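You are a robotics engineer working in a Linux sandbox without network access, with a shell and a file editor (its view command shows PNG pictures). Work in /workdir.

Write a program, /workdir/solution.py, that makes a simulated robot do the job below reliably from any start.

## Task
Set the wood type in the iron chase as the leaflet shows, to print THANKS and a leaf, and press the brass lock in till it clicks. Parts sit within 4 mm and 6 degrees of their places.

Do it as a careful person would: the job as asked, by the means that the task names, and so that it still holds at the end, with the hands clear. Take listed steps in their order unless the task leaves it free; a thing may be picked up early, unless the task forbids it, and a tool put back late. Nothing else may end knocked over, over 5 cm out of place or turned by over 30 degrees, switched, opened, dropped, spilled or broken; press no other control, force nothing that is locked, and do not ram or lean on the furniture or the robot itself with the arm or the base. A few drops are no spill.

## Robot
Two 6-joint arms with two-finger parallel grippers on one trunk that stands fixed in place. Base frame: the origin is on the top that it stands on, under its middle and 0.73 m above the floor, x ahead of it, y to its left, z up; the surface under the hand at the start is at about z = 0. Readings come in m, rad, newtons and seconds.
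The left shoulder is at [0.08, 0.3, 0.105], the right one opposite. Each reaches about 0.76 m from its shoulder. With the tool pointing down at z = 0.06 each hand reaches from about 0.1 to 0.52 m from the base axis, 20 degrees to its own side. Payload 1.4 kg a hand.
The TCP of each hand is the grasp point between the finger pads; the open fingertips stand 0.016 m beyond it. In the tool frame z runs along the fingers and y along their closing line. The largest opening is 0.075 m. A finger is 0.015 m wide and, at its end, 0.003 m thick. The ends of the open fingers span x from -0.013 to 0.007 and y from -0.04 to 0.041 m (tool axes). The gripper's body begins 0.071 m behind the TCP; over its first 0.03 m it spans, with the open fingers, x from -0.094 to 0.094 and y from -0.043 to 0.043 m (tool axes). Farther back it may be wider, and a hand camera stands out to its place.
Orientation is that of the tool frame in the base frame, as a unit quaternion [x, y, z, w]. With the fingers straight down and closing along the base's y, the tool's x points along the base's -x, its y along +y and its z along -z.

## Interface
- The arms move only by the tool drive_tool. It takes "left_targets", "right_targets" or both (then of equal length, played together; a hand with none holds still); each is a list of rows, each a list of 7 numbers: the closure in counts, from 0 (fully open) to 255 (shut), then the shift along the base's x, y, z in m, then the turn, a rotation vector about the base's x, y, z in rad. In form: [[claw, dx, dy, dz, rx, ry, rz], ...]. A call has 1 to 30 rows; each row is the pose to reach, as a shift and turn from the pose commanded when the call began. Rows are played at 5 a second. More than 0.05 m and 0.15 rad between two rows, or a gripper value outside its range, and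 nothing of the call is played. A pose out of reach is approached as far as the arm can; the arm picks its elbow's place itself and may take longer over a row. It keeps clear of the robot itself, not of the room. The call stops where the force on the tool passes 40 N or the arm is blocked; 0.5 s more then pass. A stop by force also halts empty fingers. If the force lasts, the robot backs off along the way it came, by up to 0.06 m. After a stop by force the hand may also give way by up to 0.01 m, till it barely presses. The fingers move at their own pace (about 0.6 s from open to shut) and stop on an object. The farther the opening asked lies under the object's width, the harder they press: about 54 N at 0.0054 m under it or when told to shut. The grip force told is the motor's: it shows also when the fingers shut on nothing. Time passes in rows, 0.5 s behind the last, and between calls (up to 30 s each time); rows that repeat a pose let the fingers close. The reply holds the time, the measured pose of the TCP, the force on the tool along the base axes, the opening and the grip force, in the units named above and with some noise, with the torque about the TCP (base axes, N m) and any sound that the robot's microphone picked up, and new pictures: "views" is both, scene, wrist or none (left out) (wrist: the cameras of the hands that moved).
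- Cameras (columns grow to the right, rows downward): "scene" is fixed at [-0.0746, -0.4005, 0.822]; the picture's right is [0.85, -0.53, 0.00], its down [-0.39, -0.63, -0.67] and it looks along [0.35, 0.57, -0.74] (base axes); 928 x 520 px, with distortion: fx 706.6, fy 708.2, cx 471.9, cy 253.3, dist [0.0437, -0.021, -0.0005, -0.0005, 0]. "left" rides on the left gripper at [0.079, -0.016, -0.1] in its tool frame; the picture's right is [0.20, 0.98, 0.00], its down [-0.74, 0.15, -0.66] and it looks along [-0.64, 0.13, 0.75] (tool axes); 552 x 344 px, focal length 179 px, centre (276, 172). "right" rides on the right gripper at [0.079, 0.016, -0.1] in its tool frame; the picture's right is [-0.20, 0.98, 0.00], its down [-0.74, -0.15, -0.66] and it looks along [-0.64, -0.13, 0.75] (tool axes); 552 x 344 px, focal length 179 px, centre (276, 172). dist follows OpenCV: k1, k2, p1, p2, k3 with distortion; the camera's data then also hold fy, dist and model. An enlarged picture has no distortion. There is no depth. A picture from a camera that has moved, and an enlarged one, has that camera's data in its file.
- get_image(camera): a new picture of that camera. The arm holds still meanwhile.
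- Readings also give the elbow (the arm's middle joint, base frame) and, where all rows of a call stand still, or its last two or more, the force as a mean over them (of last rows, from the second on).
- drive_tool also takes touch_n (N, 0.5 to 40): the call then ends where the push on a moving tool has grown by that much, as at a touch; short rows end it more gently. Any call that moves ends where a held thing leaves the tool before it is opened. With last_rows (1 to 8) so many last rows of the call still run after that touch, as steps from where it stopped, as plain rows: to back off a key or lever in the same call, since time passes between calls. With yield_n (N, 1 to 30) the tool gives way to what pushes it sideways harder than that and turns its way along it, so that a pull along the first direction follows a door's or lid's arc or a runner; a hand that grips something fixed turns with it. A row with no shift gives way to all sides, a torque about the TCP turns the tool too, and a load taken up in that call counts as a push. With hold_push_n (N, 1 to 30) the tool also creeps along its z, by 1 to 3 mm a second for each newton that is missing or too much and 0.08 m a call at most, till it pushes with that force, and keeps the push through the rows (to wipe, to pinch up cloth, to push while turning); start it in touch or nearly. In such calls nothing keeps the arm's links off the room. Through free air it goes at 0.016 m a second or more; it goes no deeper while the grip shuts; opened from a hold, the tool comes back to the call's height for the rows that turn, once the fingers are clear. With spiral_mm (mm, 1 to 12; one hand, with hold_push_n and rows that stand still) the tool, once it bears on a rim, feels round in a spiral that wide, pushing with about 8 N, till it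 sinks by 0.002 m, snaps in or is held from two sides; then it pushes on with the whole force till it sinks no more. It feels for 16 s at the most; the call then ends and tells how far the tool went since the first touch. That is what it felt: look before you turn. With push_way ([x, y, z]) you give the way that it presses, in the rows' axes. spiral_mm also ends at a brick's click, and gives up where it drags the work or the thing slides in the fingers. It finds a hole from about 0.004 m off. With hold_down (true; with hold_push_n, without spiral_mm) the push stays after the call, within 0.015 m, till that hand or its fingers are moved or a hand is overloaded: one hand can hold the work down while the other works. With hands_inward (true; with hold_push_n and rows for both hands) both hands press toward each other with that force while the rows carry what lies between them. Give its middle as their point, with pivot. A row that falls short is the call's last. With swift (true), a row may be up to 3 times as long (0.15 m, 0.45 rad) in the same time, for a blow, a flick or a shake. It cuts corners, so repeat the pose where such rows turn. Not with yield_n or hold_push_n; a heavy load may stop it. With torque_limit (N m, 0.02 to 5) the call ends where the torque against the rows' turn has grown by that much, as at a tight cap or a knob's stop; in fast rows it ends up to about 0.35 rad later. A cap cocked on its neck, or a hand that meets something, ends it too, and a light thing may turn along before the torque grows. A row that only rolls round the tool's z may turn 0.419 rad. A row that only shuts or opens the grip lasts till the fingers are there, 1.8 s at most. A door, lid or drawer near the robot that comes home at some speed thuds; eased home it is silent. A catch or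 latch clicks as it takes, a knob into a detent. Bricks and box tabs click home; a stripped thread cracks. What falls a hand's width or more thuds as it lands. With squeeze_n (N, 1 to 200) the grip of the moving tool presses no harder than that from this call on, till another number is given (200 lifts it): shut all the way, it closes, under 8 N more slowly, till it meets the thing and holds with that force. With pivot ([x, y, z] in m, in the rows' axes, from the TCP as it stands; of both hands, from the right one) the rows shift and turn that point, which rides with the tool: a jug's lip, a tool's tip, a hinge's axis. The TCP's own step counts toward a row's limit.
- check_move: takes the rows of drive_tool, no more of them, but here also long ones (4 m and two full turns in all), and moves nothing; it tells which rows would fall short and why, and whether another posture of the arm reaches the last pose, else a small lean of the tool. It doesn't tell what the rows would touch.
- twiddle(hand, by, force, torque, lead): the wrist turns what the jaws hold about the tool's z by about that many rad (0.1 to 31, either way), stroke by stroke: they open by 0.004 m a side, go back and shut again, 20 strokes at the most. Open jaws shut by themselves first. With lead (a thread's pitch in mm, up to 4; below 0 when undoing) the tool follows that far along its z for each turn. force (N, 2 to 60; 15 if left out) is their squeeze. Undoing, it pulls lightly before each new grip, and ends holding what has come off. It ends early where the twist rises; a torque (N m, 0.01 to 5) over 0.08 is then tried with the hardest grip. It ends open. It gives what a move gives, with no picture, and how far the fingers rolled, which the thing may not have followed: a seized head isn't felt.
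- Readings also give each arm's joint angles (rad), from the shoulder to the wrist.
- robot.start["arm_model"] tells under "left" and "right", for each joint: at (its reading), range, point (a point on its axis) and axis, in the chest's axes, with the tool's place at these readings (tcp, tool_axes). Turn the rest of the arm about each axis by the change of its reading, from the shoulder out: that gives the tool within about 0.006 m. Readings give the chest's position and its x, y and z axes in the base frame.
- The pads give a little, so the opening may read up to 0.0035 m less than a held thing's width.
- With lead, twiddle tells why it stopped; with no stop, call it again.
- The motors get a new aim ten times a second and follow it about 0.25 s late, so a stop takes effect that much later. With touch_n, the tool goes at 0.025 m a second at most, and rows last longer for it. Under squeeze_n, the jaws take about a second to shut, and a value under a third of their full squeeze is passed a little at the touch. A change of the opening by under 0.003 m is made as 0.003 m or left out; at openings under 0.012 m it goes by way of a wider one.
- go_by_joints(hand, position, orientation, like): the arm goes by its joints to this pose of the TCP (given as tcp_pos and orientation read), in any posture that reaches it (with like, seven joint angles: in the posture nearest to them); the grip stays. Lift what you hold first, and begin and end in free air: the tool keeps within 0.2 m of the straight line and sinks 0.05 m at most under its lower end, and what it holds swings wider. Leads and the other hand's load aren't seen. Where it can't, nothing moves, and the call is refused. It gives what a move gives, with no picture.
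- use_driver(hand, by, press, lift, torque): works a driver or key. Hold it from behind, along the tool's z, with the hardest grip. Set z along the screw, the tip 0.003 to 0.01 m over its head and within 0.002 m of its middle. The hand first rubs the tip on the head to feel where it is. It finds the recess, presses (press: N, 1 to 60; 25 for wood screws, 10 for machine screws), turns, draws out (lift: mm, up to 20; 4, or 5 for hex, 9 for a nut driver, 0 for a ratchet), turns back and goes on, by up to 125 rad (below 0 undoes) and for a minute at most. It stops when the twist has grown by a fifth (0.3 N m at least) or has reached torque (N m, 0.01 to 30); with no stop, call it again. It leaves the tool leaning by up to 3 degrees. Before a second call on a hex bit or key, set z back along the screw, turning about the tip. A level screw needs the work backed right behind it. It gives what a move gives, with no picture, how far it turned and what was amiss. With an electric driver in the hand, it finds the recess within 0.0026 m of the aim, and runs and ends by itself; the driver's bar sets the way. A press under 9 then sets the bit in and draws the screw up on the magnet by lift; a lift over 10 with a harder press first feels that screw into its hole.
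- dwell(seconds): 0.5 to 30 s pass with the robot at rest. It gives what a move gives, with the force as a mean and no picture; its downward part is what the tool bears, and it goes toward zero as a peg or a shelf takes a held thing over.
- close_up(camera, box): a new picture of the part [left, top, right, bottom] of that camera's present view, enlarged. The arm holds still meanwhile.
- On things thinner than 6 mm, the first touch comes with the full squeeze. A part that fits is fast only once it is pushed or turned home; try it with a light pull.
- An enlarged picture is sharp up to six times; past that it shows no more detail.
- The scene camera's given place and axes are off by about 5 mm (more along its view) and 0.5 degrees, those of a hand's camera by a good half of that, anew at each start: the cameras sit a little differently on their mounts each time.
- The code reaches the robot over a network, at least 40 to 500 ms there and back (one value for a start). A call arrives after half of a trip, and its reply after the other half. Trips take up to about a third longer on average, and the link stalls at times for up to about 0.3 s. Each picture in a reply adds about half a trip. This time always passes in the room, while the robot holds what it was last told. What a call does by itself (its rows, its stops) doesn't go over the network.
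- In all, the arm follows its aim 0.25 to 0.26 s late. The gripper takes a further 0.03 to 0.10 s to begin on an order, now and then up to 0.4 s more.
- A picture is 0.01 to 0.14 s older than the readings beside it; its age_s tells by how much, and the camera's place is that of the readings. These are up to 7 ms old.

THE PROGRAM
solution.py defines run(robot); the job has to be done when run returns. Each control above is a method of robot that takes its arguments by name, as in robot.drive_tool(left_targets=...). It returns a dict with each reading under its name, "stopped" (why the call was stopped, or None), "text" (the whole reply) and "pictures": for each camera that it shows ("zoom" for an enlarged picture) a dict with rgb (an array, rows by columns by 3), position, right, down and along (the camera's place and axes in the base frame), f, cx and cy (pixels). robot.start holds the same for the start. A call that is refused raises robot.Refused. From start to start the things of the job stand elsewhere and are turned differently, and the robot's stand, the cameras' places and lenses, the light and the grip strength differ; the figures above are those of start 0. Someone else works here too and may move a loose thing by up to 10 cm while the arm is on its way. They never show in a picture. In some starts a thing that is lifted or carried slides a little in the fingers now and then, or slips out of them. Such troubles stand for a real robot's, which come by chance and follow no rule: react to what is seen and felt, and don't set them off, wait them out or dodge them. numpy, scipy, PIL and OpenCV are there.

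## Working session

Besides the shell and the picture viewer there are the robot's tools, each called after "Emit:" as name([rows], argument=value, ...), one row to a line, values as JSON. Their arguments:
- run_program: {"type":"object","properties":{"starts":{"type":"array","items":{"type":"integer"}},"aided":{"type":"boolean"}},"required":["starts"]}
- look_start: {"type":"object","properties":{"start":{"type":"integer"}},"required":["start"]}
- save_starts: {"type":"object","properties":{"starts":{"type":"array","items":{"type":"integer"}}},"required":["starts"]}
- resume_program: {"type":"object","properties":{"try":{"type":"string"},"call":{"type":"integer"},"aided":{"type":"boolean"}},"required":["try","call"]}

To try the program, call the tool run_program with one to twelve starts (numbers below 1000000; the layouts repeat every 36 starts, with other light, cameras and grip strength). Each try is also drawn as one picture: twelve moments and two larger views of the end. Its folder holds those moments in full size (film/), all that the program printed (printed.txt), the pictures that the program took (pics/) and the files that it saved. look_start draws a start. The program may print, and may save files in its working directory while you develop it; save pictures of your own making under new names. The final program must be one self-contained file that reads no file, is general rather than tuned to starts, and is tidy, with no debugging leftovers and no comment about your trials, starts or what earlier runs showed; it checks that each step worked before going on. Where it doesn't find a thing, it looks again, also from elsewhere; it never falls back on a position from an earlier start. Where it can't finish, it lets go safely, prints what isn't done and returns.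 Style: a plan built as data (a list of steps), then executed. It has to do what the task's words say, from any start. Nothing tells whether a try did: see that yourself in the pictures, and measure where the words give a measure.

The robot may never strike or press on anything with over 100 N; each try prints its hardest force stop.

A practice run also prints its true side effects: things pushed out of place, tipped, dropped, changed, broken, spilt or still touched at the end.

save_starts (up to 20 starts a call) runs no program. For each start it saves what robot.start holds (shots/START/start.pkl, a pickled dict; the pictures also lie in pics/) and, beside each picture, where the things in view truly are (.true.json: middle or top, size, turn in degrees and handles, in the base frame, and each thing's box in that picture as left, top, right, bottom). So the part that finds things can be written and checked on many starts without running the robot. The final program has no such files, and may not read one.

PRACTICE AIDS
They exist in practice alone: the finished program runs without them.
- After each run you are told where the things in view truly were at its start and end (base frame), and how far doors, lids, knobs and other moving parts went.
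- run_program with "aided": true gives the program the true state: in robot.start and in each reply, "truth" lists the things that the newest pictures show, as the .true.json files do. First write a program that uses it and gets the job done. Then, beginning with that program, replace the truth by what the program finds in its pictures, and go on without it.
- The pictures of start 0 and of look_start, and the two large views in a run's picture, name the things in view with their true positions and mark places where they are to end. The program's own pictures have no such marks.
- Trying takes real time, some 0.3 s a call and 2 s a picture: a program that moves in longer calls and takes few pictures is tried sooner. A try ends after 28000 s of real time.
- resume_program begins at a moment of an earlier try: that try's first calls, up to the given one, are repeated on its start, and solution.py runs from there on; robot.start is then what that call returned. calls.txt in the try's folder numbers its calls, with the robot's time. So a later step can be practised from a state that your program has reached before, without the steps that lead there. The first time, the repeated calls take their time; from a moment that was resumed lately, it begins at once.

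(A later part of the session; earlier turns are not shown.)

Emit:
run_program(starts=[366,363,298,47,52,373,374,375,376,377,378,379], aided=true)

```text
start 366: the program ran to its end; ended at 482 s after 407 calls; force stops 0; side effects: none; picture: runs/032_start366/film.png
truly, at the start (base frame, m): leaf block middle [0.174, 0.015, 0.012], turned 96.0 degrees; letter s block middle [0.293, -0.065, 0.012], turned 161.0 degrees; letter k block middle [0.347, 0.321, 0.012], turned 18.0 degrees; letter n block middle [0.33, -0.013, 0.012], turned -81.0 degrees; letter a block middle [0.147, 0.12, 0.012], turned 30.0 degrees; letter h block middle [0.411, 0.059, 0.012], turned -167.0 degrees; letter t block middle [0.253, 0.239, 0.012], turned -56.0 degrees; brass lock middle [0.435, -0.063, 0.011], turned -131.0 degrees; leaf pane middle [0.365, -0.257, 0.01], turned -165.0 degrees; leaf pane middle [0.48, -0.257, 0.01], turned 35.0 degrees; thanks type leaflet middle [0.546, 0.265, 0.133], turned -89.0 degrees; leaf pane middle [0.345, -0.185, 0.01], turned 91.0 degrees; iron chase middle [0.34, 0.16, 0.012], turned -90.0 degrees; leaf pane middle [0.479, -0.178, 0.01], turned 134.0 degrees; leaf pane middle [0.25, -0.279, 0.01], turned 74.0 degrees; large silicone mat middle [0.36, -0.44, 0.001], turned -90.0 degrees
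truly, at the end (base frame, m): leaf block middle [0.341, 0.24, 0.024], turned -90.0 degrees; letter k block middle [0.341, 0.194, 0.024], turned -90.0 degrees; letter n block middle [0.341, 0.171, 0.024], turned -90.0 degrees; letter a block middle [0.34, 0.146, 0.024], turned -90.0 degrees; letter h block middle [0.341, 0.122, 0.024], turned 90.0 degrees; letter t block middle [0.34, 0.1, 0.024], turned -90.0 degrees; brass lock middle [0.34, 0.076, 0.023], turned -90.0 degrees; leaf pane middle [0.25, -0.279, 0.01], turned 74.0 degrees; leaf pane middle [0.237, -0.191, 0.01], turned 89.0 degrees; leaf pane middle [0.365, -0.257, 0.01], turned -165.0 degrees; leaf pane middle [0.345, -0.185, 0.01], turned 91.0 degrees; iron chase middle [0.34, 0.16, 0.012], turned -90.0 degrees; leaf frame middle [0.36, -0.442, 0.006], turned -90.0 degrees; large silicone mat middle [0.36, -0.44, 0.001], turned -90.0 degrees; leaf pane middle [0.48, -0.257, 0.01], turned 35.0 degrees; leaf pane middle [0.479, -0.178, 0.01], turned 134.0 degrees
The type is set and the lock has clicked home.

start 363: the program ran to its end; ended at 425 s after 398 calls; force stops 0; side effects: none; picture: runs/032_start363/film.png
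truly, at the start (base frame, m): leaf block middle [0.259, 0.179, 0.012], turned -60.0 degrees; letter s block middle [0.407, 0.247, 0.012], turned -179.0 degrees; letter n block middle [0.266, 0.305, 0.012], turned -61.0 degrees; letter a block middle [0.384, -0.008, 0.012], turned -4.0 degrees; letter h block middle [0.303, 0.467, 0.012], turned 176.0 degrees; letter t block middle [0.314, 0.516, 0.012], turned 178.0 degrees; brass lock middle [0.399, 0.088, 0.011], turned 16.0 degrees; iron chase middle [0.34, 0.26, 0.012], turned -90.0 degrees; leaf frame middle [0.36, -0.342, 0.006], turned -90.0 degrees; large silicone mat middle [0.36, -0.34, 0.001], turned -90.0 degrees; thanks type leaflet middle [0.577, 0.352, 0.133], turned -99.0 degrees; leaf pane middle [0.365, -0.157, 0.01], turned -165.0 degrees; leaf pane middle [0.48, -0.157, 0.01], turned 35.0 degrees; leaf pane middle [0.25, -0.179, 0.01], turned 74.0 degrees; leaf pane middle [0.345, -0.085, 0.01], turned 91.0 degrees; leaf pane middle [0.345, -0.526, 0.01], turned 38.0 degrees
truly, at the end (base frame, m): leaf block middle [0.341, 0.34, 0.024], turned -90.0 degrees; letter s block middle [0.34, 0.315, 0.024], turned 90.0 degrees; letter k block middle [0.341, 0.294, 0.024], turned -90.0 degrees; letter n block middle [0.341, 0.271, 0.024], turned 90.0 degrees; letter a block middle [0.34, 0.246, 0.024], turned -90.0 degrees; letter h block middle [0.34, 0.222, 0.024], turned 90.0 degrees; letter t block middle [0.34, 0.2, 0.024], turned -90.0 degrees; brass lock middle [0.34, 0.176, 0.023], turned -91.0 degrees; iron chase middle [0.34, 0.26, 0.012], turned -90.0 degrees; leaf frame middle [0.36, -0.342, 0.006], turned -90.0 degrees; large silicone mat middle [0.36, -0.34, 0.001], turned -90.0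 degrees; leaf pane middle [0.25, -0.179, 0.01], turned 74.0 degrees; leaf pane middle [0.365, -0.157, 0.01], turned -165.0 degrees; leaf pane middle [0.237, -0.091, 0.01], turned 89.0 degrees; leaf pane middle [0.244, -0.508, 0.01], turned -94.0 degrees; leaf pane middle [0.345, -0.085, 0.01], turned 91.0 degrees
The type is set and the lock has clicked home.

start 298: the program ran to its end; ended at 444 s after 438 calls; force stops 0; side effects: none; picture: runs/032_start298/film.png
truly, at the start (base frame, m): leaf block middle [0.061, 0.65, 0.012], turned 7.0 degrees; letter s block middle [0.367, 0.486, 0.012], turned 115.0 degrees; letter k block middle [0.218, 0.451, 0.012], turned -155.0 degrees; letter n block middle [0.311, 0.35, 0.012], turned 19.0 degrees; letter a block middle [0.326, 0.229, 0.012], turned -111.0 degrees; letter h block middle [0.366, 0.635, 0.012], turned -44.0 degrees; letter t block middle [0.169, 0.622, 0.012], turned 142.0 degrees; brass lock middle [0.128, 0.251, 0.011], turned -158.0 degrees; leaf pane middle [0.43, -0.264, 0.01], turned -93.0 degrees; leaf pane middle [0.295, -0.276, 0.01], turned 38.0 degrees; leaf pane middle [0.429, 0.172, 0.01], turned 134.0 degrees; leaf pane middle [0.295, 0.165, 0.01], turned 91.0 degrees; thanks type leaflet middle [0.539, 0.491, 0.133], turned -79.0 degrees; leaf pane middle [0.194, -0.258, 0.01], turned -94.0 degrees; leaf pane middle [0.43, 0.093, 0.01], turned 35.0 degrees; leaf pane middle [0.315, 0.093, 0.01], turned -165.0 degrees
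truly, at the end (base frame, m): leaf block middle [0.29, 0.59, 0.024], turned -90.0 degrees; letter s block middle [0.29, 0.565, 0.024], turned 90.0 degrees; letter k block middle [0.289, 0.544, 0.024], turned -90.0 degrees; letter n block middle [0.29, 0.521, 0.024], turned 90.0 degrees; letter a block middle [0.29, 0.496, 0.024], turned -90.0 degrees; letter h block middle [0.29, 0.472, 0.024], turned -90.0 degrees; letter t block middle [0.29, 0.45, 0.024], turned -90.0 degrees; brass lock middle [0.29, 0.426, 0.023], turned 91.0 degrees; leaf pane middle [0.295, -0.276, 0.01], turned 38.0 degrees; leaf pane middle [0.194, -0.258, 0.01], turned -94.0 degrees; leaf pane middle [0.295, 0.165, 0.01], turned 91.0 degrees; leaf pane middle [0.43, -0.264, 0.01], turned -93.0 degrees; leaf pane middle [0.429, 0.172, 0.01], turned 134.0 degrees; iron chase middle [0.29, 0.51, 0.012], turned -90.0 degrees; leaf frame middle [0.31, -0.092, 0.006], turned -90.0 degrees; leaf pane middle [0.315, 0.093, 0.01], turned -165.0 degrees
N: the N is no longer at (0.301, 0.347, 0.000); trying again
lock: there is less room around the lock than it seemed; trying again
lock: the right hand has no clear way to (0.115, 0.242, 0.027); trying again
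The type is set and the lock has clicked home.

start 47: the program ran to its end; ended at 662 s after 526 calls; force stops 0; side effects: none; picture: runs/032_start47/film.png
truly, at the start (base frame, m): leaf block middle [0.391, 0.012, 0.012], turned 34.0 degrees; letter s block middle [0.219, -0.099, 0.012], turned 36.0 degrees; letter k block middle [0.163, 0.184, 0.012], turned -49.0 degrees; letter n block middle [0.201, 0.044, 0.012], turned -129.0 degrees; letter a block middle [0.32, -0.135, 0.012], turned -9.0 degrees; letter h block middle [0.166, 0.245, 0.012], turned -34.0 degrees; letter t block middle [0.223, 0.364, 0.012], turned 166.0 degrees; brass lock middle [0.348, 0.289, 0.011], turned -138.0 degrees; leaf pane middle [0.43, -0.307, 0.01], turned 35.0 degrees; leaf pane middle [0.429, -0.228, 0.01], turned 134.0 degrees; leaf pane middle [0.315, -0.307, 0.01], turned -165.0 degrees; leaf pane middle [0.295, -0.235, 0.01], turned 91.0 degrees; thanks type leaflet middle [0.551, 0.159, 0.133], turned -91.0 degrees; leaf pane middle [0.2, -0.329, 0.01], turned 74.0 degrees; iron chase middle [0.29, 0.11, 0.012], turned -90.0 degrees; large silicone mat middle [0.31, -0.49, 0.001], turned -90.0 degrees
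truly, at the end (base frame, m): leaf block middle [0.291, 0.19, 0.024], turned -90.0 degrees; letter s block middle [0.291, 0.165, 0.024], turned -90.0 degrees; letter k block middle [0.291, 0.144, 0.024], turned -90.0 degrees; letter n block middle [0.291, 0.121, 0.024], turned 90.0 degrees; letter a block middle [0.29, 0.096, 0.024], turned -90.0 degrees; letter h block middle [0.291, 0.072, 0.024], turned 90.0 degrees; letter t block middle [0.29, 0.05, 0.024], turned -90.0 degrees; brass lock middle [0.29, 0.026, 0.023], turned 90.0 degrees; leaf pane middle [0.2, -0.329, 0.01], turned 74.0 degrees; leaf pane middle [0.315, -0.307, 0.01], turned -165.0 degrees; leaf pane middle [0.187, -0.241, 0.01], turned 89.0 degrees; leaf pane middle [0.295, -0.235, 0.01], turned 91.0 degrees; leaf pane middle [0.43, -0.307, 0.01], turned 35.0 degrees; iron chase middle [0.29, 0.11, 0.012], turned -90.0 degrees; large silicone mat middle [0.31, -0.49, 0.001], turned -90.0 degrees; leaf frame middle [0.31, -0.492, 0.006], turned -90.0 degrees
The type is set and the lock has clicked home.

start 52: the program ran to its end; ended at 740 s after 487 calls; force stops 0; side effects: none; picture: runs/032_start52/film.png
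truly, at the start (base frame, m): leaf block middle [0.226, 0.326, 0.012], turned 162.0 degrees; letter s block middle [0.311, -0.164, 0.012], turned -163.0 degrees; letter k block middle [0.389, 0.38, 0.012], turned 40.0 degrees; letter n block middle [0.205, 0.073, 0.012], turned 27.0 degrees; letter a block middle [0.126, -0.069, 0.012], turned 164.0 degrees; letter h block middle [0.101, 0.151, 0.012], turned 173.0 degrees; letter t block middle [0.221, 0.205, 0.012], turned 70.0 degrees; brass lock middle [0.261, -0.101, 0.011], turned -154.0 degrees; leaf pane middle [0.365, -0.307, 0.01], turned -165.0 degrees; leaf pane middle [0.48, -0.307, 0.01], turned 35.0 degrees; leaf pane middle [0.345, -0.235, 0.01], turned 91.0 degrees; leaf pane middle [0.479, -0.228, 0.01], turned 134.0 degrees; leaf pane middle [0.25, -0.329, 0.01], turned 74.0 degrees; thanks type leaflet middle [0.535, 0.126, 0.133], turned -85.0 degrees; iron chase middle [0.34, 0.11, 0.012], turned -90.0 degrees; large silicone mat middle [0.36, -0.49, 0.001], turned -90.0 degrees
truly, at the end (base frame, m): leaf block middle [0.34, 0.19, 0.024], turned -90.0 degrees; letter s block middle [0.341, 0.165, 0.024], turned -90.0 degrees; letter k block middle [0.34, 0.144, 0.024], turned -90.0 degrees; letter n block middle [0.341, 0.121, 0.024], turned -90.0 degrees; letter a block middle [0.34, 0.096, 0.024], turned -90.0 degrees; letter h block middle [0.34, 0.072, 0.024], turned -90.0 degrees; letter t block middle [0.34, 0.05, 0.024], turned -90.0 degrees; brass lock middle [0.34, 0.026, 0.023], turned 90.0 degrees; leaf pane middle [0.25, -0.329, 0.01], turned 74.0 degrees; leaf pane middle [0.237, -0.241, 0.01], turned 89.0 degrees; leaf pane middle [0.365, -0.307, 0.01], turned -165.0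 degrees; leaf pane middle [0.345, -0.235, 0.01], turned 91.0 degrees; iron chase middle [0.34, 0.11, 0.012], turned -90.0 degrees; large silicone mat middle [0.36, -0.49, 0.001], turned -90.0 degrees; leaf frame middle [0.36, -0.492, 0.006], turned -90.0 degrees; leaf pane middle [0.48, -0.307, 0.01], turned 35.0 degrees
lock: the left arm stopped in row 6 (left hand): the held thing left the tool; the commanded pose is now the measured one; trying again
The type is set and the lock has clicked home.

start 373: the program ran to its end; ended at 440 s after 381 calls; force stops 0; side effects: none; picture: runs/032_start373/film.png
truly, at the start (base frame, m): leaf block middle [0.218, 0.193, 0.012], turned -178.0 degrees; letter s block middle [0.161, 0.246, 0.012], turned 90.0 degrees; letter k block middle [0.2, 0.349, 0.012], turned 134.0 degrees; letter n block middle [0.292, 0.095, 0.012], turned -142.0 degrees; letter a block middle [0.256, 0.295, 0.012], turned 150.0 degrees; letter h block middle [0.424, 0.515, 0.012], turned -122.0 degrees; letter t block middle [0.199, 0.45, 0.012], turned -53.0 degrees; brass lock middle [0.393, 0.094, 0.011], turned 167.0 degrees; iron chase middle [0.34, 0.26, 0.012], turned -90.0 degrees; leaf frame middle [0.36, -0.342, 0.006], turned -90.0 degrees; large silicone mat middle [0.36, -0.34, 0.001], turned -90.0 degrees; leaf pane middle [0.365, -0.157, 0.01], turned -165.0 degrees; thanks type leaflet middle [0.595, 0.28, 0.133], turned -80.0 degrees; leaf pane middle [0.48, -0.157, 0.01], turned 35.0 degrees; leaf pane middle [0.25, -0.179, 0.01], turned 74.0 degrees; leaf pane middle [0.345, -0.085, 0.01], turned 91.0 degrees
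truly, at the end (base frame, m): leaf block middle [0.34, 0.34, 0.024], turned -90.0 degrees; letter s block middle [0.34, 0.315, 0.024], turned 90.0 degrees; letter k block middle [0.341, 0.294, 0.024], turned -90.0 degrees; letter n block middle [0.341, 0.271, 0.024], turned 90.0 degrees; letter a block middle [0.34, 0.246, 0.024], turned -90.0 degrees; letter h block middle [0.341, 0.222, 0.024], turned 90.0 degrees; letter t block middle [0.34, 0.2, 0.024], turned -90.0 degrees; brass lock middle [0.34, 0.176, 0.023], turned 89.0 degrees; iron chase middle [0.34, 0.26, 0.012], turned -90.0 degrees; leaf frame middle [0.36, -0.342, 0.006], turned -90.0 degrees; large silicone mat middle [0.36, -0.34, 0.001], turned -90.0 degrees; leaf pane middle [0.25, -0.179, 0.01], turned 74.0 degrees; leaf pane middle [0.365, -0.157, 0.01], turned -165.0 degrees; leaf pane middle [0.237, -0.091, 0.01], turned 89.0 degrees; leaf pane middle [0.244, -0.508, 0.01], turned -94.0 degrees; leaf pane middle [0.345, -0.526, 0.01], turned 38.0 degrees
The type is set and the lock has clicked home.

start 374: the program ran to its end; ended at 466 s after 403 calls; force stops 0; side effects: none; picture: runs/032_start374/film.png
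truly, at the start (base frame, m): leaf block middle [0.232, 0.373, 0.012], turned -20.0 degrees; letter s block middle [0.363, -0.018, 0.012], turned 102.0 degrees; letter k block middle [0.247, 0.276, 0.012], turned 1.0 degrees; letter n block middle [0.135, -0.101, 0.012], turned 81.0 degrees; letter a block middle [0.299, -0.047, 0.012], turned 56.0 degrees; letter h block middle [0.378, 0.332, 0.012], turned 37.0 degrees; letter t block middle [0.264, -0.103, 0.012], turned -161.0 degrees; brass lock middle [0.243, 0.087, 0.011], turned -134.0 degrees; leaf pane middle [0.365, -0.257, 0.01], turned -165.0 degrees; leaf pane middle [0.48, -0.257, 0.01], turned 35.0 degrees; leaf pane middle [0.345, -0.185, 0.01], turned 91.0 degrees; iron chase middle [0.34, 0.16, 0.012], turned -90.0 degrees; leaf pane middle [0.479, -0.178, 0.01], turned 134.0 degrees; leaf pane middle [0.25, -0.279, 0.01], turned 74.0 degrees; large silicone mat middle [0.36, -0.44, 0.001], turned -90.0 degrees; leaf frame middle [0.36, -0.442, 0.006], turned -90.0 degrees
truly, at the end (base frame, m): leaf block middle [0.341, 0.24, 0.024], turned -90.0 degrees; letter s block middle [0.34, 0.215, 0.024], turned 90.0 degrees; letter k block middle [0.34, 0.194, 0.024], turned -90.0 degrees; letter n block middle [0.341, 0.171, 0.024], turned 90.0 degrees; letter a block middle [0.34, 0.146, 0.024], turned -90.0 degrees; letter h block middle [0.34, 0.122, 0.024], turned -90.0 degrees; letter t block middle [0.34, 0.1, 0.024], turned -90.0 degrees; brass lock middle [0.34, 0.076, 0.023], turned 89.0 degrees; leaf pane middle [0.25, -0.279, 0.01], turned 74.0 degrees; leaf pane middle [0.237, -0.191, 0.01], turned 89.0 degrees; leaf pane middle [0.365, -0.257, 0.01], turned -165.0 degrees; leaf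 pane middle [0.345, -0.185, 0.01], turned 91.0 degrees; iron chase middle [0.34, 0.16, 0.012], turned -90.0 degrees; leaf frame middle [0.36, -0.442, 0.006], turned -90.0 degrees; large silicone mat middle [0.36, -0.44, 0.001], turned -90.0 degrees; leaf pane middle [0.48, -0.257, 0.01], turned 35.0 degrees
The type is set and the lock has clicked home.

start 375: the program ran to its end; ended at 467 s after 378 calls; force stops 0; side effects: none; picture: runs/032_start375/film.png
truly, at the start (base frame, m): leaf block middle [0.221, 0.117, 0.012], turned -103.0 degrees; letter s block middle [0.304, 0.004, 0.012], turned 41.0 degrees; letter k block middle [0.239, 0.266, 0.012], turned 145.0 degrees; letter n block middle [0.176, -0.001, 0.012], turned -145.0 degrees; letter a block middle [0.233, -0.071, 0.012], turned -143.0 degrees; letter h block middle [0.351, 0.31, 0.012], turned 123.0 degrees; letter t block middle [0.114, 0.151, 0.012], turned 32.0 degrees; brass lock middle [0.13, 0.079, 0.011], turned 95.0 degrees; leaf pane middle [0.365, -0.257, 0.01], turned -165.0 degrees; leaf pane middle [0.48, -0.257, 0.01], turned 35.0 degrees; leaf pane middle [0.345, -0.185, 0.01], turned 91.0 degrees; leaf pane middle [0.479, -0.178, 0.01], turned 134.0 degrees; iron chase middle [0.34, 0.16, 0.012], turned -90.0 degrees; large silicone mat middle [0.36, -0.44, 0.001], turned -90.0 degrees; leaf frame middle [0.36, -0.442, 0.006], turned -90.0 degrees; leaf pane middle [0.237, -0.191, 0.01], turned 89.0 degrees
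truly, at the end (base frame, m): leaf block middle [0.34, 0.24, 0.024], turned -90.0 degrees; letter s block middle [0.341, 0.215, 0.024], turned -90.0 degrees; letter k block middle [0.341, 0.194, 0.024], turned -90.0 degrees; letter n block middle [0.341, 0.171, 0.024], turned 90.0 degrees; letter a block middle [0.341, 0.146, 0.024], turned -90.0 degrees; letter h block middle [0.34, 0.122, 0.024], turned 90.0 degrees; letter t block middle [0.34, 0.1, 0.024], turned -90.0 degrees; brass lock middle [0.34, 0.076, 0.023], turned 90.0 degrees; leaf pane middle [0.25, -0.279, 0.01], turned 74.0 degrees; leaf pane middle [0.237, -0.191, 0.01], turned 89.0 degrees; leaf pane middle [0.365, -0.257, 0.01], turned -165.0 degrees; leaf pane middle [0.345, -0.185, 0.01], turned 91.0 degrees; iron chase middle [0.34, 0.16, 0.012], turned -90.0 degrees; leaf frame middle [0.36, -0.442, 0.006], turned -90.0 degrees; large silicone mat middle [0.36, -0.44, 0.001], turned -90.0 degrees; leaf pane middle [0.48, -0.257, 0.01], turned 35.0 degrees
The type is set and the lock has clicked home.

start 376: the program ran to its end; ended at 511 s after 467 calls; force stops 0; side effects: none; picture: runs/032_start376/film.png
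truly, at the start (base frame, m): leaf block middle [0.226, 0.326, 0.012], turned 162.0 degrees; letter s block middle [0.311, -0.164, 0.012], turned -163.0 degrees; letter k block middle [0.389, 0.38, 0.012], turned 40.0 degrees; letter n block middle [0.205, 0.073, 0.012], turned 27.0 degrees; letter a block middle [0.126, -0.069, 0.012], turned 164.0 degrees; letter h block middle [0.101, 0.151, 0.012], turned 173.0 degrees; letter t block middle [0.221, 0.205, 0.012], turned 70.0 degrees; leaf pane middle [0.365, -0.307, 0.01], turned -165.0 degrees; leaf pane middle [0.48, -0.307, 0.01], turned 35.0 degrees; leaf pane middle [0.345, -0.235, 0.01], turned 91.0 degrees; leaf pane middle [0.479, -0.228, 0.01], turned 134.0 degrees; leaf pane middle [0.25, -0.329, 0.01], turned 74.0 degrees; leaf pane middle [0.237, -0.241, 0.01], turned 89.0 degrees; thanks type leaflet middle [0.535, 0.126, 0.133], turned -85.0 degrees; iron chase middle [0.34, 0.11, 0.012], turned -90.0 degrees; large silicone mat middle [0.36, -0.49, 0.001], turned -90.0 degrees
truly, at the end (base frame, m): letter k block middle [0.34, 0.144, 0.024], turned -90.0 degrees; letter n block middle [0.34, 0.121, 0.024], turned -90.0 degrees; letter a block middle [0.34, 0.096, 0.024], turned -90.0 degrees; letter h block middle [0.34, 0.072, 0.024], turned -90.0 degrees; letter t block middle [0.34, 0.05, 0.024], turned -90.0 degrees; brass lock middle [0.34, 0.026, 0.023], turned 90.0 degrees; leaf pane middle [0.25, -0.329, 0.01], turned 74.0 degrees; leaf pane middle [0.237, -0.241, 0.01], turned 89.0 degrees; leaf pane middle [0.345, -0.235, 0.01], turned 91.0 degrees; leaf pane middle [0.365, -0.307, 0.01], turned -165.0 degrees; iron chase middle [0.34, 0.11, 0.012], turned -90.0 degrees;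 leaf pane middle [0.48, -0.307, 0.01], turned 35.0 degrees; large silicone mat middle [0.36, -0.49, 0.001], turned -90.0 degrees; leaf frame middle [0.36, -0.492, 0.006], turned -90.0 degrees; leaf pane middle [0.479, -0.228, 0.01], turned 134.0 degrees; thanks type leaflet middle [0.535, 0.126, 0.133], turned -85.0 degrees
The type is set and the lock has clicked home.

start 377: the program ran to its end; ended at 601 s after 488 calls; force stops 0; side effects: none; picture: runs/032_start377/film.png
truly, at the start (base frame, m): leaf block middle [0.401, 0.269, 0.012], turned -90.0 degrees; letter s block middle [0.294, -0.132, 0.012], turned -37.0 degrees; letter k block middle [0.27, 0.162, 0.012], turned 152.0 degrees; letter n block middle [0.167, -0.121, 0.012], turned -156.0 degrees; letter a block middle [0.397, -0.088, 0.012], turned 175.0 degrees; letter h block middle [0.193, -0.037, 0.012], turned -95.0 degrees; letter t block middle [0.415, 0.014, 0.012], turned 118.0 degrees; brass lock middle [0.176, 0.326, 0.011], turned 36.0 degrees; leaf pane middle [0.365, -0.307, 0.01], turned -165.0 degrees; leaf pane middle [0.48, -0.307, 0.01], turned 35.0 degrees; leaf pane middle [0.345, -0.235, 0.01], turned 91.0 degrees; leaf pane middle [0.479, -0.228, 0.01], turned 134.0 degrees; iron chase middle [0.34, 0.11, 0.012], turned -90.0 degrees; thanks type leaflet middle [0.581, 0.154, 0.133], turned -96.0 degrees; large silicone mat middle [0.36, -0.49, 0.001], turned -90.0 degrees; leaf frame middle [0.36, -0.492, 0.006], turned -90.0 degrees
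truly, at the end (base frame, m): leaf block middle [0.34, 0.19, 0.024], turned -90.0 degrees; letter s block middle [0.34, 0.165, 0.024], turned -90.0 degrees; letter k block middle [0.341, 0.144, 0.024], turned -90.0 degrees; letter n block middle [0.34, 0.121, 0.024], turned 90.0 degrees; letter a block middle [0.34, 0.096, 0.024], turned -90.0 degrees; letter h block middle [0.34, 0.072, 0.024], turned -90.0 degrees; letter t block middle [0.34, 0.05, 0.024], turned -90.0 degrees; brass lock middle [0.34, 0.026, 0.023], turned -90.0 degrees; leaf pane middle [0.25, -0.329, 0.01], turned 74.0 degrees; leaf pane middle [0.237, -0.241, 0.01], turned 89.0 degrees; leaf pane middle [0.365, -0.307, 0.01], turned -165.0 degrees; leaf pane middle [0.345, -0.235, 0.01], turned 91.0 degrees; iron chase middle [0.34, 0.11, 0.012], turned -90.0 degrees; large silicone mat middle [0.36, -0.49, 0.001], turned -90.0 degrees; leaf frame middle [0.36, -0.492, 0.006], turned -90.0 degrees; leaf pane middle [0.48, -0.307, 0.01], turned 35.0 degrees
The type is set and the lock has clicked home.

start 378: the program ran to its end; ended at 470 s after 403 calls; force stops 0; side effects: none; picture: runs/032_start378/film.png
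truly, at the start (base frame, m): leaf block middle [0.233, 0.348, 0.012], turned 112.0 degrees; letter s block middle [0.162, -0.073, 0.012], turned 89.0 degrees; letter k block middle [0.354, 0.308, 0.012], turned -158.0 degrees; letter n block middle [0.313, -0.01, 0.012], turned 50.0 degrees; letter a block middle [0.22, 0.076, 0.012], turned 106.0 degrees; letter h block middle [0.291, 0.401, 0.012], turned -62.0 degrees; letter t block middle [0.289, 0.319, 0.012], turned 12.0 degrees; brass lock middle [0.386, -0.048, 0.011], turned 54.0 degrees; leaf pane middle [0.365, -0.257, 0.01], turned -165.0 degrees; leaf pane middle [0.48, -0.257, 0.01], turned 35.0 degrees; leaf pane middle [0.345, -0.185, 0.01], turned 91.0 degrees; iron chase middle [0.34, 0.16, 0.012], turned -90.0 degrees; leaf pane middle [0.479, -0.178, 0.01], turned 134.0 degrees; thanks type leaflet middle [0.567, 0.213, 0.133], turned -93.0 degrees; leaf pane middle [0.25, -0.279, 0.01], turned 74.0 degrees; large silicone mat middle [0.36, -0.44, 0.001], turned -90.0 degrees
truly, at the end (base frame, m): leaf block middle [0.34, 0.24, 0.024], turned -90.0 degrees; letter s block middle [0.341, 0.215, 0.024], turned 90.0 degrees; letter k block middle [0.34, 0.194, 0.024], turned -90.0 degrees; letter n block middle [0.341, 0.171, 0.024], turned -90.0 degrees; letter a block middle [0.341, 0.146, 0.024], turned -90.0 degrees; letter h block middle [0.34, 0.122, 0.024], turned -90.0 degrees; letter t block middle [0.34, 0.1, 0.024], turned -90.0 degrees; brass lock middle [0.34, 0.076, 0.023], turned 90.0 degrees; leaf pane middle [0.25, -0.279, 0.01], turned 74.0 degrees; leaf pane middle [0.237, -0.191, 0.01], turned 89.0 degrees; leaf pane middle [0.365, -0.257, 0.01], turned -165.0 degrees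; iron chase middle [0.34, 0.16, 0.012], turned -90.0 degrees; leaf pane middle [0.345, -0.185, 0.01], turned 91.0 degrees; leaf frame middle [0.36, -0.442, 0.006], turned -90.0 degrees; large silicone mat middle [0.36, -0.44, 0.001], turned -90.0 degrees; leaf pane middle [0.48, -0.257, 0.01], turned 35.0 degrees
The type is set and the lock has clicked home.

start 379: the program ran to its end; ended at 543 s after 479 calls; force stops 0; side effects: none; picture: runs/032_start379/film.png
truly, at the start (base frame, m): leaf block middle [0.509, 0.322, 0.012], turned 64.0 degrees; letter s block middle [0.327, -0.042, 0.012], turned -135.0 degrees; letter k block middle [0.26, 0.079, 0.012], turned 8.0 degrees; letter n block middle [0.223, -0.162, 0.012], turned 144.0 degrees; letter a block middle [0.143, 0.062, 0.012], turned -23.0 degrees; letter h block middle [0.394, 0.271, 0.012], turned -146.0 degrees; letter t block middle [0.244, 0.27, 0.012], turned 126.0 degrees; brass lock middle [0.383, -0.121, 0.011], turned -152.0 degrees; leaf pane middle [0.365, -0.307, 0.01], turned -165.0 degrees; leaf pane middle [0.48, -0.307, 0.01], turned 35.0 degrees; leaf pane middle [0.345, -0.235, 0.01], turned 91.0 degrees; leaf pane middle [0.479, -0.228, 0.01], turned 134.0 degrees; leaf pane middle [0.25, -0.329, 0.01], turned 74.0 degrees; iron chase middle [0.34, 0.11, 0.012], turned -90.0 degrees; large silicone mat middle [0.36, -0.49, 0.001], turned -90.0 degrees; leaf frame middle [0.36, -0.492, 0.006], turned -90.0 degrees
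truly, at the end (base frame, m): leaf block middle [0.34, 0.19, 0.024], turned -90.0 degrees; letter s block middle [0.34, 0.165, 0.024], turned 90.0 degrees; letter k block middle [0.341, 0.144, 0.024], turned -90.0 degrees; letter n block middle [0.34, 0.121, 0.024], turned 90.0 degrees; letter a block middle [0.341, 0.096, 0.024], turned -90.0 degrees; letter h block middle [0.34, 0.072, 0.024], turned 90.0 degrees; letter t block middle [0.341, 0.05, 0.024], turned -90.0 degrees; brass lock middle [0.34, 0.026, 0.023], turned -90.0 degrees; leaf pane middle [0.25, -0.329, 0.01], turned 74.0 degrees; leaf pane middle [0.237, -0.241, 0.01], turned 89.0 degrees; leaf pane middle [0.365, -0.307, 0.01], turned -165.0 degrees; leaf pane middle [0.345, -0.235, 0.01], turned 91.0 degrees; iron chase middle [0.34, 0.11, 0.012], turned -90.0 degrees; large silicone mat middle [0.36, -0.49, 0.001], turned -90.0 degrees; leaf frame middle [0.36, -0.492, 0.006], turned -90.0 degrees; leaf pane middle [0.48, -0.307, 0.01], turned 35.0 degrees
The type is set and the lock has clicked home.
```

```bash
cd /workdir && cp -r src bak/src_032 && for s in 366 363 298 47 52 373 374 375 376 377 378 379; do echo "## $s"; grep -E 'STOPPED|PUSH|cal|Error|cpu' runs/032_start$s/dbg.txt | cut -c1-170 | head -20; done
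```

```text
## 366
[11] register left ch:0.94/907 err [-0.2 -0.0  0.1 -0.8  0.4  0.8] [-2.9  0.8] cal 0.16 [ 2.4  1.7 -0.2]
[28] plan leaf (173,16,0 96d t0) left y180 lean0 w32/32 g8 c0 e0.0 via None cpu 8
[72] plan S (291,-65,0 161d t0) left y180 lean0 w32/32 g8 c0 e0.6 via None cpu 10
[113] plan K (347,322,0 17d t0) left y0 lean0 w32/32 g8 c0 e0.0 via None cpu 14
[150] plan N (328,-12,0 99d t0) left y180 lean0 w32/32 g8 c0 e0.0 via None cpu 16
[192] plan A (147,121,0 30d t0) left y0 lean0 w32/32 g8 c0 e0.0 via None cpu 18
[231] plan H (410,59,0 12d t0) left y0 lean15 w32/32 g8 c0 e0.3 via None cpu 20
[270] plan T (253,241,0 -56d t0) left y0 lean0 w32/32 g8 c0 e0.0 via None cpu 22
[331] plan lock (433,-64,0 49d t0) right y0 lean15 w32/32 g8 c0 e0.3 via None cpu 27
[341] register right ch:0.91/825 err [-0.3  0.3  0.3  0.8 -0.2  0.5] [ 2.1 -0.0] cal 0.38 [0.8 1.1 0.3]
[388] PUSH 20 [0.3429, 0.0746, 0.0491] [-0.4, -1.6, 18.3] [0.4, -0.5, -0.6]
[393] register left ch:1.00/193 ch:0.96/210 lock:0.99/131 ch:1.00/225 lock:1.00/84 err [ 0.4  0.0  0.1 -0.7  0.6  1.7] [-2.3  2.2] cal 0.16 [ 2.4  1.7 -0.2]
[407] cpu 31 pics 156
## 363
[17] register left ch:0.99/960 err [-0.3  0.9 -0.2  1.8  0.0  0.6] [14.3  2.9] cal 0.05 [ 5.8  2.4 -3.8]
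[28] plan leaf (266,180,0 -60d t0) left y0 lean0 w32/32 g8 c0 e0.0 via None cpu 7
[71] plan S (415,246,0 1d t0) left y0 lean15 w32/32 g8 c0 e0.3 via None cpu 9
[117] plan K (181,451,0 -53d t0) left y0 lean0 w32/32 g8 c0 e0.0 via None cpu 13
[159] plan N (273,306,0 118d t0) left y0 lean0 w32/32 g8 c0 e0.0 via None cpu 15
[200] plan A (392,-11,0 -5d t0) left y0 lean0 w32/32 g8 c0 e0.9 via None cpu 17
[239] plan H (311,467,0 175d t0) left y180 lean0 w32/32 g4 c1.5 e1.8 via None cpu 20
[283] plan T (322,515,0 177d t0) left y180 lean0 w32/32 g8 c0 e0.0 via None cpu 23
[337] plan lock (407,87,0 16d t0) left y0 lean0 w32/32 g8 c0 e0.2 via None cpu 26
[381] PUSH 20 [0.3413, 0.1639, 0.0499] [-1.9, -1.3, 20.2] [0.2, -0.3, -0.1]
[386] register left ch:1.00/183 ch:0.96/146 lock:0.94/74 ch:0.99/145 lock:0.93/68 err [-0.1 -0.6  1.4  2.7 -0.1  1.0] [24.8  0.5] cal 0.35 [ 5.8  2.5 -3.7]
[398] cpu 29 pics 151
## 298
[11] register left ch:1.00/928 err [ 0.3 -0.0  0.4  0.5 -0.4 -2.0] [-7.9  0.2] cal 0.06 [ 0.7  0.8 -2.2]
[28] plan leaf (51,647,0 7d t0) left y180 lean0 w32/32 g8 c0 e0.0 via None cpu 16
[75] plan S (357,483,0 115d t0) left y0 lean0 w32/32 g8 c0 e0.0 via None cpu 18
[116] plan K (208,449,0 -155d t0) left y180 lean0 w32/32 g8 c0 e0.0 via None cpu 21
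[163] plan N (301,347,0 19d t0) left y0 lean0 w32/32 g8 c0 e0.0 via None cpu 23
[170] plan N (238,327,0 24d t0) left y0 lean0 w32/32 g8 c0 e0.0 via None cpu 24
[207] plan A (317,224,0 -111d t0) left y180 lean0 w32/32 g8 c0 e0.0 via None cpu 27
[245] plan H (354,631,0 136d t0) left y0 lean0 w32/32 g8 c0 e0.5 via None cpu 29
[286] plan T (159,620,0 142d t0) left y180 lean0 w32/32 g8 c0 e0.0 via None cpu 31
[338] plan lock (119,248,0 21d t0) left y0 lean38 w32/32 g8 c0 e2.7 via (200,374,0 90d t2) cpu 35
[343] plan lock (112,249,0 22d t0) right y90 lean45 w22/22 g8 c0 e3.4 via (150,223,3 -0d t9) cpu 36
[353] plan lock (112,249,0 22d t0) left y0 lean38 w32/32 g4 c3 e6.0 via (175,350,0 90d t2) cpu 38
[378] plan lock (174,348,0 91d t0) left y0 lean0 w32/32 g8 c0 e0.0 via None cpu 38
[421] PUSH 20 [0.2882, 0.4271, 0.0491] [-2.5, -3.4, 20.2] [-0.2, -0.1, 0.1]
[426] register left ch:1.00/176 ch:0.87/151 lock:0.89/68 ch:0.87/198 lock:0.95/104 err [ 0.9  0.8 -0.5  0.5  0.0 -1.4] [-11.8  -1.7] cal 0.41 [ 0.7  0.8 -2.2]
[438] cpu 41 pics 161
## 47
[17] register left ch:0.99/974 err [-0.1  0.5  0.1 -0.1  1.6 -0.5] [11.0  4.9] cal 0.10 [-4.5  3.8  0.3]
[50] plan leaf (404,17,0 34d t0) left y180 lean0 w32/32 g8 c0 e0.0 via None cpu 10
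[94] plan S (231,-95,0 36d t0) left y0 lean0 w32/32 g8 c0 e0.0 via None cpu 12
[138] plan K (176,190,0 -49d t0) left y0 lean15 w32/32 g8 c0 e0.3 via None cpu 14
[181] plan N (213,50,0 51d t0) left y0 lean0 w32/32 g8 c0 e0.0 via None cpu 18
[224] plan A (333,-131,0 -10d t0) right y0 lean0 w32/32 g8 c0 e0.0 via (325,-56,0 30d t0) cpu 21
[237] register right ch:0.96/751 err [ 0.1  0.7  0.0  1.8  1.6 -3.2] [19.7  4.7] cal 0.47 [-0.6  3.8 -1.8]
[259] plan A (325,-55,0 31d t0) left y0 lean0 w32/32 g8 c0 e0.0 via None cpu 23
[309] plan H (179,250,0 146d t0) left y-90 lean0 w23/23 g8 c0 e0.5 via (225,191,0 0d t0) cpu 26
[336] plan H (227,190,0 -0d t0) left y0 lean0 w32/32 g8 c0 e0.0 via None cpu 27
[379] plan T (236,369,0 166d t0) left y180 lean0 w32/32 g8 c0 e0.0 via (250,316,0 60d t0) cpu 29
[403] plan T (249,315,0 60d t0) left y0 lean0 w32/32 g8 c0 e0.0 via None cpu 30
[458] plan lock (361,297,0 42d t0) left y0 lean0 w32/32 g8 c0 e0.0 via None cpu 33
[509] PUSH 20 [0.2875, 0.0198, 0.0508] [-0.9, -2.7, 18.0] [-0.7, 0.2, -0.1]
[514] register left ch:1.00/198 ch:0.99/123 lock:0.93/64 ch:1.00/123 lock:0.91/53 err [-0.0  0.5  0.0  0.6  1.3 -0.4] [14.4  3.0] cal 0.10 [-4.5  3.8  0.3]
[526] cpu 36 pics 194
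## 52
[10] register left ch:0.99/978 err [-0.3  0.6  0.1  1.2  0.8  0.5] [9.5 2.5] cal 0.34 [ 6.1  0.6 -2.0]
[28] plan leaf (230,326,0 162d t0) left y180 lean0 w32/32 g8 c0 e0.5 via None cpu 9
[66] plan S (319,-169,0 17d t0) right y0 lean0 w32/32 g8 c0 e0.0 via (325,-69,0 30d t0) cpu 11
[76] register right ch:0.96/909 err [-0.3  0.3  0.1  0.4 -0.2 -0.1] [ 7.3 -1.1] cal 0.05 [-3.4 -4.9  5.1]
[103] plan S (325,-69,0 30d t0) left y180 lean0 w32/32 g8 c0 e0.0 via None cpu 14
[147] plan K (394,381,0 40d t0) left y0 lean15 w32/32 g8 c0 e0.6 via None cpu 16
[187] plan N (209,73,0 27d t0) left y0 lean0 w32/32 g8 c0 e0.0 via None cpu 18
[228] plan A (130,-69,0 164d t0) left y180 lean15 w32/32 g8 c0 e0.3 via None cpu 20
[271] plan H (104,152,0 173d t0) left y0 lean0 w32/32 g8 c0 e0.0 via None cpu 23
[322] plan T (226,207,0 70d t0) left y0 lean0 w32/32 g8 c0 e0.0 via None cpu 25
[373] plan lock (267,-103,0 26d t0) left y0 lean0 w32/32 g8 c0 e0.0 via None cpu 28
[388] STOPPED stopped in row 6 (left hand): the held thing left the tool; the commanded pose is now the measured one
[410] plan lock (239,-19,0 22d t0) left y0 lean0 w32/32 g8 c0 e0.0 via None cpu 29
[467] PUSH 20 [0.3384, 0.0148, 0.0513] [-1.0, -2.2, 17.5] [1.0, 0.3, -0.4]
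[473] register left ch:1.00/175 ch:0.79/158 lock:0.94/92 ch:0.91/182 lock:0.95/82 err [-0.1  0.4  0.4  2.0  0.7  0.9] [13.9  0.1] cal 0.34 [ 6.1  0.6 -2.0]
[487] cpu 34 pics 174
## 373
[17] register left ch:0.99/994 err [-0.0  0.3 -0.5 -0.5  1.0 -0.2] [12.8  6.2] cal 0.05 [-0.3  1.6  0.3]
[30] plan leaf (235,199,0 -178d t0) left y180 lean0 w32/32 g8 c0 e0.0 via None cpu 8
[72] plan S (177,252,0 90d t0) left y180 lean0 w32/32 g8 c0 e0.6 via None cpu 10
[111] plan K (217,356,0 135d t0) left y0 lean0 w32/32 g8 c0 e0.0 via None cpu 12
[150] plan N (308,101,0 38d t0) left y0 lean0 w32/32 g8 c0 e0.0 via None cpu 14
[190] plan A (273,303,0 150d t0) left y180 lean0 w32/32 g8 c0 e0.0 via None cpu 17
[228] plan H (442,522,0 58d t0) left y0 lean15 w32/32 g8 c0 e0.3 via None cpu 19
[269] plan T (217,458,0 -53d t0) left y0 lean0 w32/32 g8 c0 e0.0 via None cpu 21
[316] plan lock (410,100,0 166d t0) left y180 lean0 w32/32 g8 c0 e0.0 via None cpu 24
[364] PUSH 20 [0.3399, 0.1747, 0.0478] [-1.5, -1.2, 19.5] [0.4, 0.9, 0.2]
[369] register left ch:1.00/164 ch:0.94/155 lock:0.98/90 ch:0.92/232 lock:0.98/127 err [ 0.4 -0.2  0.2  0.1  1.4  0.3] [18.3  5.5] cal 0.30 [-0.2  1.5  0.1]
[381] cpu 27 pics 146
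## 374
[11] register left ch:0.98/972 err [-0.3 -0.0 -0.2 -1.8  0.8  0.8] [1.2 1.1] cal 0.09 [ 4.0  0.5 -5.1]
[29] plan leaf (243,374,0 -20d t0) left y0 lean0 w32/32 g8 c0 e0.0 via None cpu 8
[71] plan S (371,-18,0 101d t0) left y180 lean15 w32/32 g8 c0 e0.3 via None cpu 11
[110] plan K (258,278,0 0d t0) left y0 lean0 w32/32 g8 c0 e0.0 via None cpu 13
[150] plan N (142,-100,0 80d t0) left y180 lean0 w32/32 g8 c0 e0.0 via None cpu 15
[192] plan A (306,-47,0 55d t0) left y0 lean0 w32/32 g8 c0 e0.0 via None cpu 18
[234] plan H (389,332,0 36d t0) left y0 lean0 w32/32 g8 c0 e0.0 via None cpu 20
[274] plan T (270,-102,0 -161d t0) left y0 lean0 w32/32 g8 c0 e0.0 via None cpu 22
[326] plan lock (251,87,0 46d t0) left y0 lean0 w32/32 g8 c0 e0.0 via None cpu 25
[384] PUSH 20 [0.343, 0.0773, 0.0491] [-1.2, -2.1, 19.0] [-0.7, 0.0, -0.4]
[389] register left ch:0.99/169 ch:0.88/142 lock:0.93/68 ch:0.99/153 lock:0.96/104 err [ 0.3  0.1 -0.1 -1.3  0.6  1.7] [4.2 2.4] cal 0.36 [ 3.9  0.4 -5.3]
[403] cpu 28 pics 155
## 375
[11] register left ch:1.00/950 err [-1.0 -0.4  0.2 -3.4 -0.4  4.7] [-13.6  -0.9] cal 0.15 [-2.8  1.5 -0.4]
[29] plan leaf (221,115,0 -102d t0) left y0 lean0 w32/32 g8 c0 e0.0 via None cpu 8
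[70] plan S (305,4,0 42d t0) left y0 lean0 w32/32 g8 c0 e0.0 via None cpu 11
[110] plan K (239,267,0 146d t0) left y180 lean0 w32/32 g8 c0 e0.0 via None cpu 13
[148] plan N (176,-4,0 35d t0) left y0 lean0 w32/32 g8 c0 e0.0 via None cpu 15
[191] plan A (233,-71,0 -143d t0) left y0 lean0 w32/32 g8 c0 e0.0 via None cpu 17
[228] plan H (350,311,0 123d t0) left y180 lean0 w32/32 g8 c0 e0.0 via None cpu 19
[266] plan T (112,148,0 32d t0) left y0 lean0 w32/32 g8 c0 e0.0 via None cpu 21
[317] plan lock (129,76,0 96d t0) left y180 lean0 w32/32 g8 c0 e0.0 via None cpu 24
[360] PUSH 20 [0.3478, 0.0819, 0.0516] [-0.3, -2.6, 19.5] [-0.6, 0.4, 0.1]
[365] register left ch:1.00/160 ch:0.82/163 lock:0.94/72 ch:0.96/129 lock:0.93/69 err [-0.8 -0.1  0.1 -3.4 -0.3  5.5] [-14.8  -1.4] cal 0.22 [-2.8  1.6 -0.3]
[378] cpu 27 pics 145
## 376
[10] register left ch:1.00/971 err [-0.0  0.7 -0.0  1.3  0.5 -0.3] [11.4 -3.4] cal 0.37 [ 3.1  1.4 -0.1]
[56] register right ch:0.96/815 err [-0.6  0.1  0.2  0.7 -0.6  0.3] [ 7.0 -6.6] cal 0.29 [ 6.2  2.6 -6.4]
[62] plan leaf (234,318,0 161d t0) left y180 lean0 w32/32 g8 c0 e0.4 via None cpu 15
[102] plan S (315,-171,0 17d t0) right y0 lean0 w32/32 g8 c0 e0.0 via (325,-71,0 30d t0) cpu 17
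[127] plan S (327,-69,0 30d t0) left y180 lean0 w32/32 g8 c0 e0.0 via None cpu 18
[171] plan K (395,378,0 39d t0) left y0 lean15 w32/32 g8 c0 e0.6 via None cpu 21
[214] plan N (210,65,0 26d t0) left y0 lean0 w32/32 g8 c0 e0.0 via None cpu 23
[256] plan A (130,-74,0 163d t0) left y180 lean15 w32/32 g8 c0 e0.3 via None cpu 25
[295] plan H (106,146,0 172d t0) left y0 lean0 w32/32 g8 c0 e0.0 via None cpu 28
[340] plan T (227,200,0 69d t0) left y0 lean0 w32/32 g8 c0 e0.0 via None cpu 30
[392] plan lock (264,-108,0 25d t0) left y0 lean0 w32/32 g8 c0 e0.0 via None cpu 33
[447] PUSH 20 [0.339, 0.0144, 0.051] [-1.8, -1.8, 20.0] [0.4, 0.0, -0.1]
[453] register left ch:1.00/185 ch:0.88/142 lock:0.97/74 ch:0.93/212 lock:0.99/70 err [0.7 0.5 0.3 2.2 0.7 0.6] [17.3 -4.8] cal 0.37 [ 3.1  1.4 -0.1]
[467] cpu 36 pics 173
## 377
[10] register left ch:1.00/958 err [-0.8  0.1  0.2  0.8  0.1  2.6] [-0.0  2.5] cal 0.43 [ 2.1 -1.9 -2.9]
[35] plan leaf (399,272,0 -90d t0) left y0 lean0 w32/32 g8 c0 e0.0 via None cpu 9
[77] plan S (294,-135,0 143d t0) right y0 lean0 w32/32 g8 c0 e0.0 via (300,-85,0 30d t0) cpu 12
[83] register right ch:0.98/856 err [-0.2  0.4  0.2  0.0  1.7  1.5] [-4.0  5.0] cal 0.23 [ 1.4  0.2 -1.9]
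[105] plan S (301,-85,0 30d t0) left y180 lean0 w32/32 g8 c0 e0.0 via None cpu 13
[145] plan K (268,164,0 151d t0) left y180 lean0 w32/32 g8 c0 e0.0 via None cpu 15
[185] plan N (166,-130,0 24d t0) left y0 lean0 w32/32 g8 c0 e0.0 via None cpu 18
[225] plan A (397,-88,0 174d t0) right y-90 lean0 w26/26 g8 c0 e0.0 via (350,-63,0 -150d t0) cpu 20
[248] plan A (352,-62,0 -150d t0) left y0 lean0 w32/32 g8 c0 e0.1 via None cpu 21
[291] plan H (194,-44,0 85d t0) left y180 lean0 w32/32 g8 c0 e0.0 via None cpu 23
[331] plan T (414,15,0 118d t0) left y90 lean0 w21/21 g8 c0 e0.1 via (250,90,0 -150d t0) cpu 25
[354] plan T (253,88,0 -150d t0) left y0 lean0 w32/32 g8 c0 e0.0 via None cpu 26
[405] plan lock (174,327,0 36d t0) left y-90 lean0 w22/22 g8 c0 e0.4 via (225,262,0 0d t0) cpu 29
[426] plan lock (227,261,0 0d t0) left y0 lean0 w32/32 g8 c0 e0.0 via None cpu 30
[469] PUSH 20 [0.3429, 0.0153, 0.0514] [-1.3, -1.2, 18.3] [0.1, 0.3, -0.5]
[474] register left ch:1.00/262 ch:0.94/203 lock:1.00/102 ch:0.87/139 lock:0.99/99 err [-0.4  0.7 -0.4  1.5  0.0  3.4] [1.0 2.5] cal 0.43 [ 2.1 -1.9 -2.9]
[488] cpu 33 pics 171
## 378
[11] register left ch:0.97/959 err [ 0.0 -0.4  0.1 -2.3  1.9 -0.7] [-5.6  4.7] cal 0.11 [ 5.9 -1.1 -6.0]
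[24] plan leaf (236,357,0 112d t0) left y0 lean0 w32/32 g8 c0 e0.0 via None cpu 8
[66] plan S (164,-66,0 89d t0) left y180 lean0 w32/32 g8 c0 e0.0 via None cpu 10
[109] plan K (356,317,0 -158d t0) left y180 lean0 w32/32 g8 c0 e0.0 via None cpu 13
[147] plan N (316,-1,0 50d t0) left y0 lean0 w32/32 g8 c0 e0.0 via None cpu 15
[188] plan A (223,84,0 107d t0) left y180 lean0 w32/32 g8 c0 e0.0 via None cpu 17
[231] plan H (294,410,0 117d t0) left y180 lean0 w32/32 g8 c0 e0.0 via None cpu 20
[270] plan T (292,329,0 12d t0) left y0 lean0 w32/32 g8 c0 e0.0 via None cpu 22
[318] plan lock (389,-39,0 54d t0) right y0 lean15 w32/32 g8 c0 e0.3 via None cpu 24
[328] register right ch:0.95/903 err [ 0.3  0.6 -0.0  0.6 -0.6 -1.7] [9.0 5.7] cal 0.24 [ 4.9  0.2 -2.2]
[384] PUSH 20 [0.3416, 0.0812, 0.0481] [-1.0, -2.9, 19.6] [-0.1, 0.7, 1.4]
[389] register left ch:1.00/209 ch:0.94/189 lock:0.96/107 ch:0.97/188 lock:0.96/91 err [ 0.5  0.0 -0.3 -2.1  2.3 -0.2] [-7.1  5.5] cal 0.22 [ 5.9 -1.2 -6.1]
[403] cpu 29 pics 154
## 379
[10] register left ch:1.00/976 err [-0.1  0.3  0.1 -0.2 -0.9 -1.0] [5.2 5.7] cal 0.25 [ 6.1 -0.1 -2.8]
[27] plan leaf (514,327,0 64d t0) left y-90 lean45 w30/30 g8 c0 e4.3 via (423,338,3 60d t9) cpu 9
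[49] plan leaf (428,338,0 60d t0) left y0 lean0 w32/32 g8 c0 e0.0 via None cpu 10
[88] plan S (331,-41,0 45d t0) left y0 lean0 w32/32 g8 c0 e0.0 via None cpu 12
[131] plan K (263,81,0 8d t0) left y0 lean0 w32/32 g8 c0 e0.0 via None cpu 14
[170] plan N (228,-164,0 144d t0) right y0 lean0 w32/32 g8 c0 e0.0 via (250,-114,0 0d t0) cpu 17
[176] register right ch:0.94/753 err [-0.7  0.7  0.4  2.8  0.3  0.7] [12.8  1.9] cal 0.23 [ 7.7  0.7 -3.7]
[198] plan N (251,-113,0 -0d t0) left y180 lean0 w32/32 g8 c0 e0.0 via None cpu 19
[245] plan A (145,63,0 -23d t0) left y0 lean0 w32/32 g8 c0 e0.0 via None cpu 21
[289] plan H (398,274,0 34d t0) left y0 lean0 w32/32 g8 c0 e0.1 via None cpu 25
[332] plan T (247,272,0 126d t0) left y180 lean0 w32/32 g8 c0 e0.0 via (250,262,0 60d t0) cpu 27
[353] plan T (250,261,0 60d t0) left y0 lean0 w32/32 g8 c0 e0.0 via None cpu 28
[409] plan lock (388,-119,0 28d t0) right y0 lean0 w32/32 g8 c0 e0.0 via None cpu 31
[459] PUSH 20 [0.3399, 0.0218, 0.0516] [-0.3, -1.2, 18.3] [0.7, 0.1, -1.1]
[465] register left ch:0.97/223 ch:0.86/172 lock:0.93/96 ch:0.86/179 lock:0.96/102 err [-0.6  0.3  0.1  0.7 -1.3 -1.5] [6.7 1.1] cal 0.25 [ 6.1 -0.1 -2.8]
[479] cpu 34 pics 167
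```

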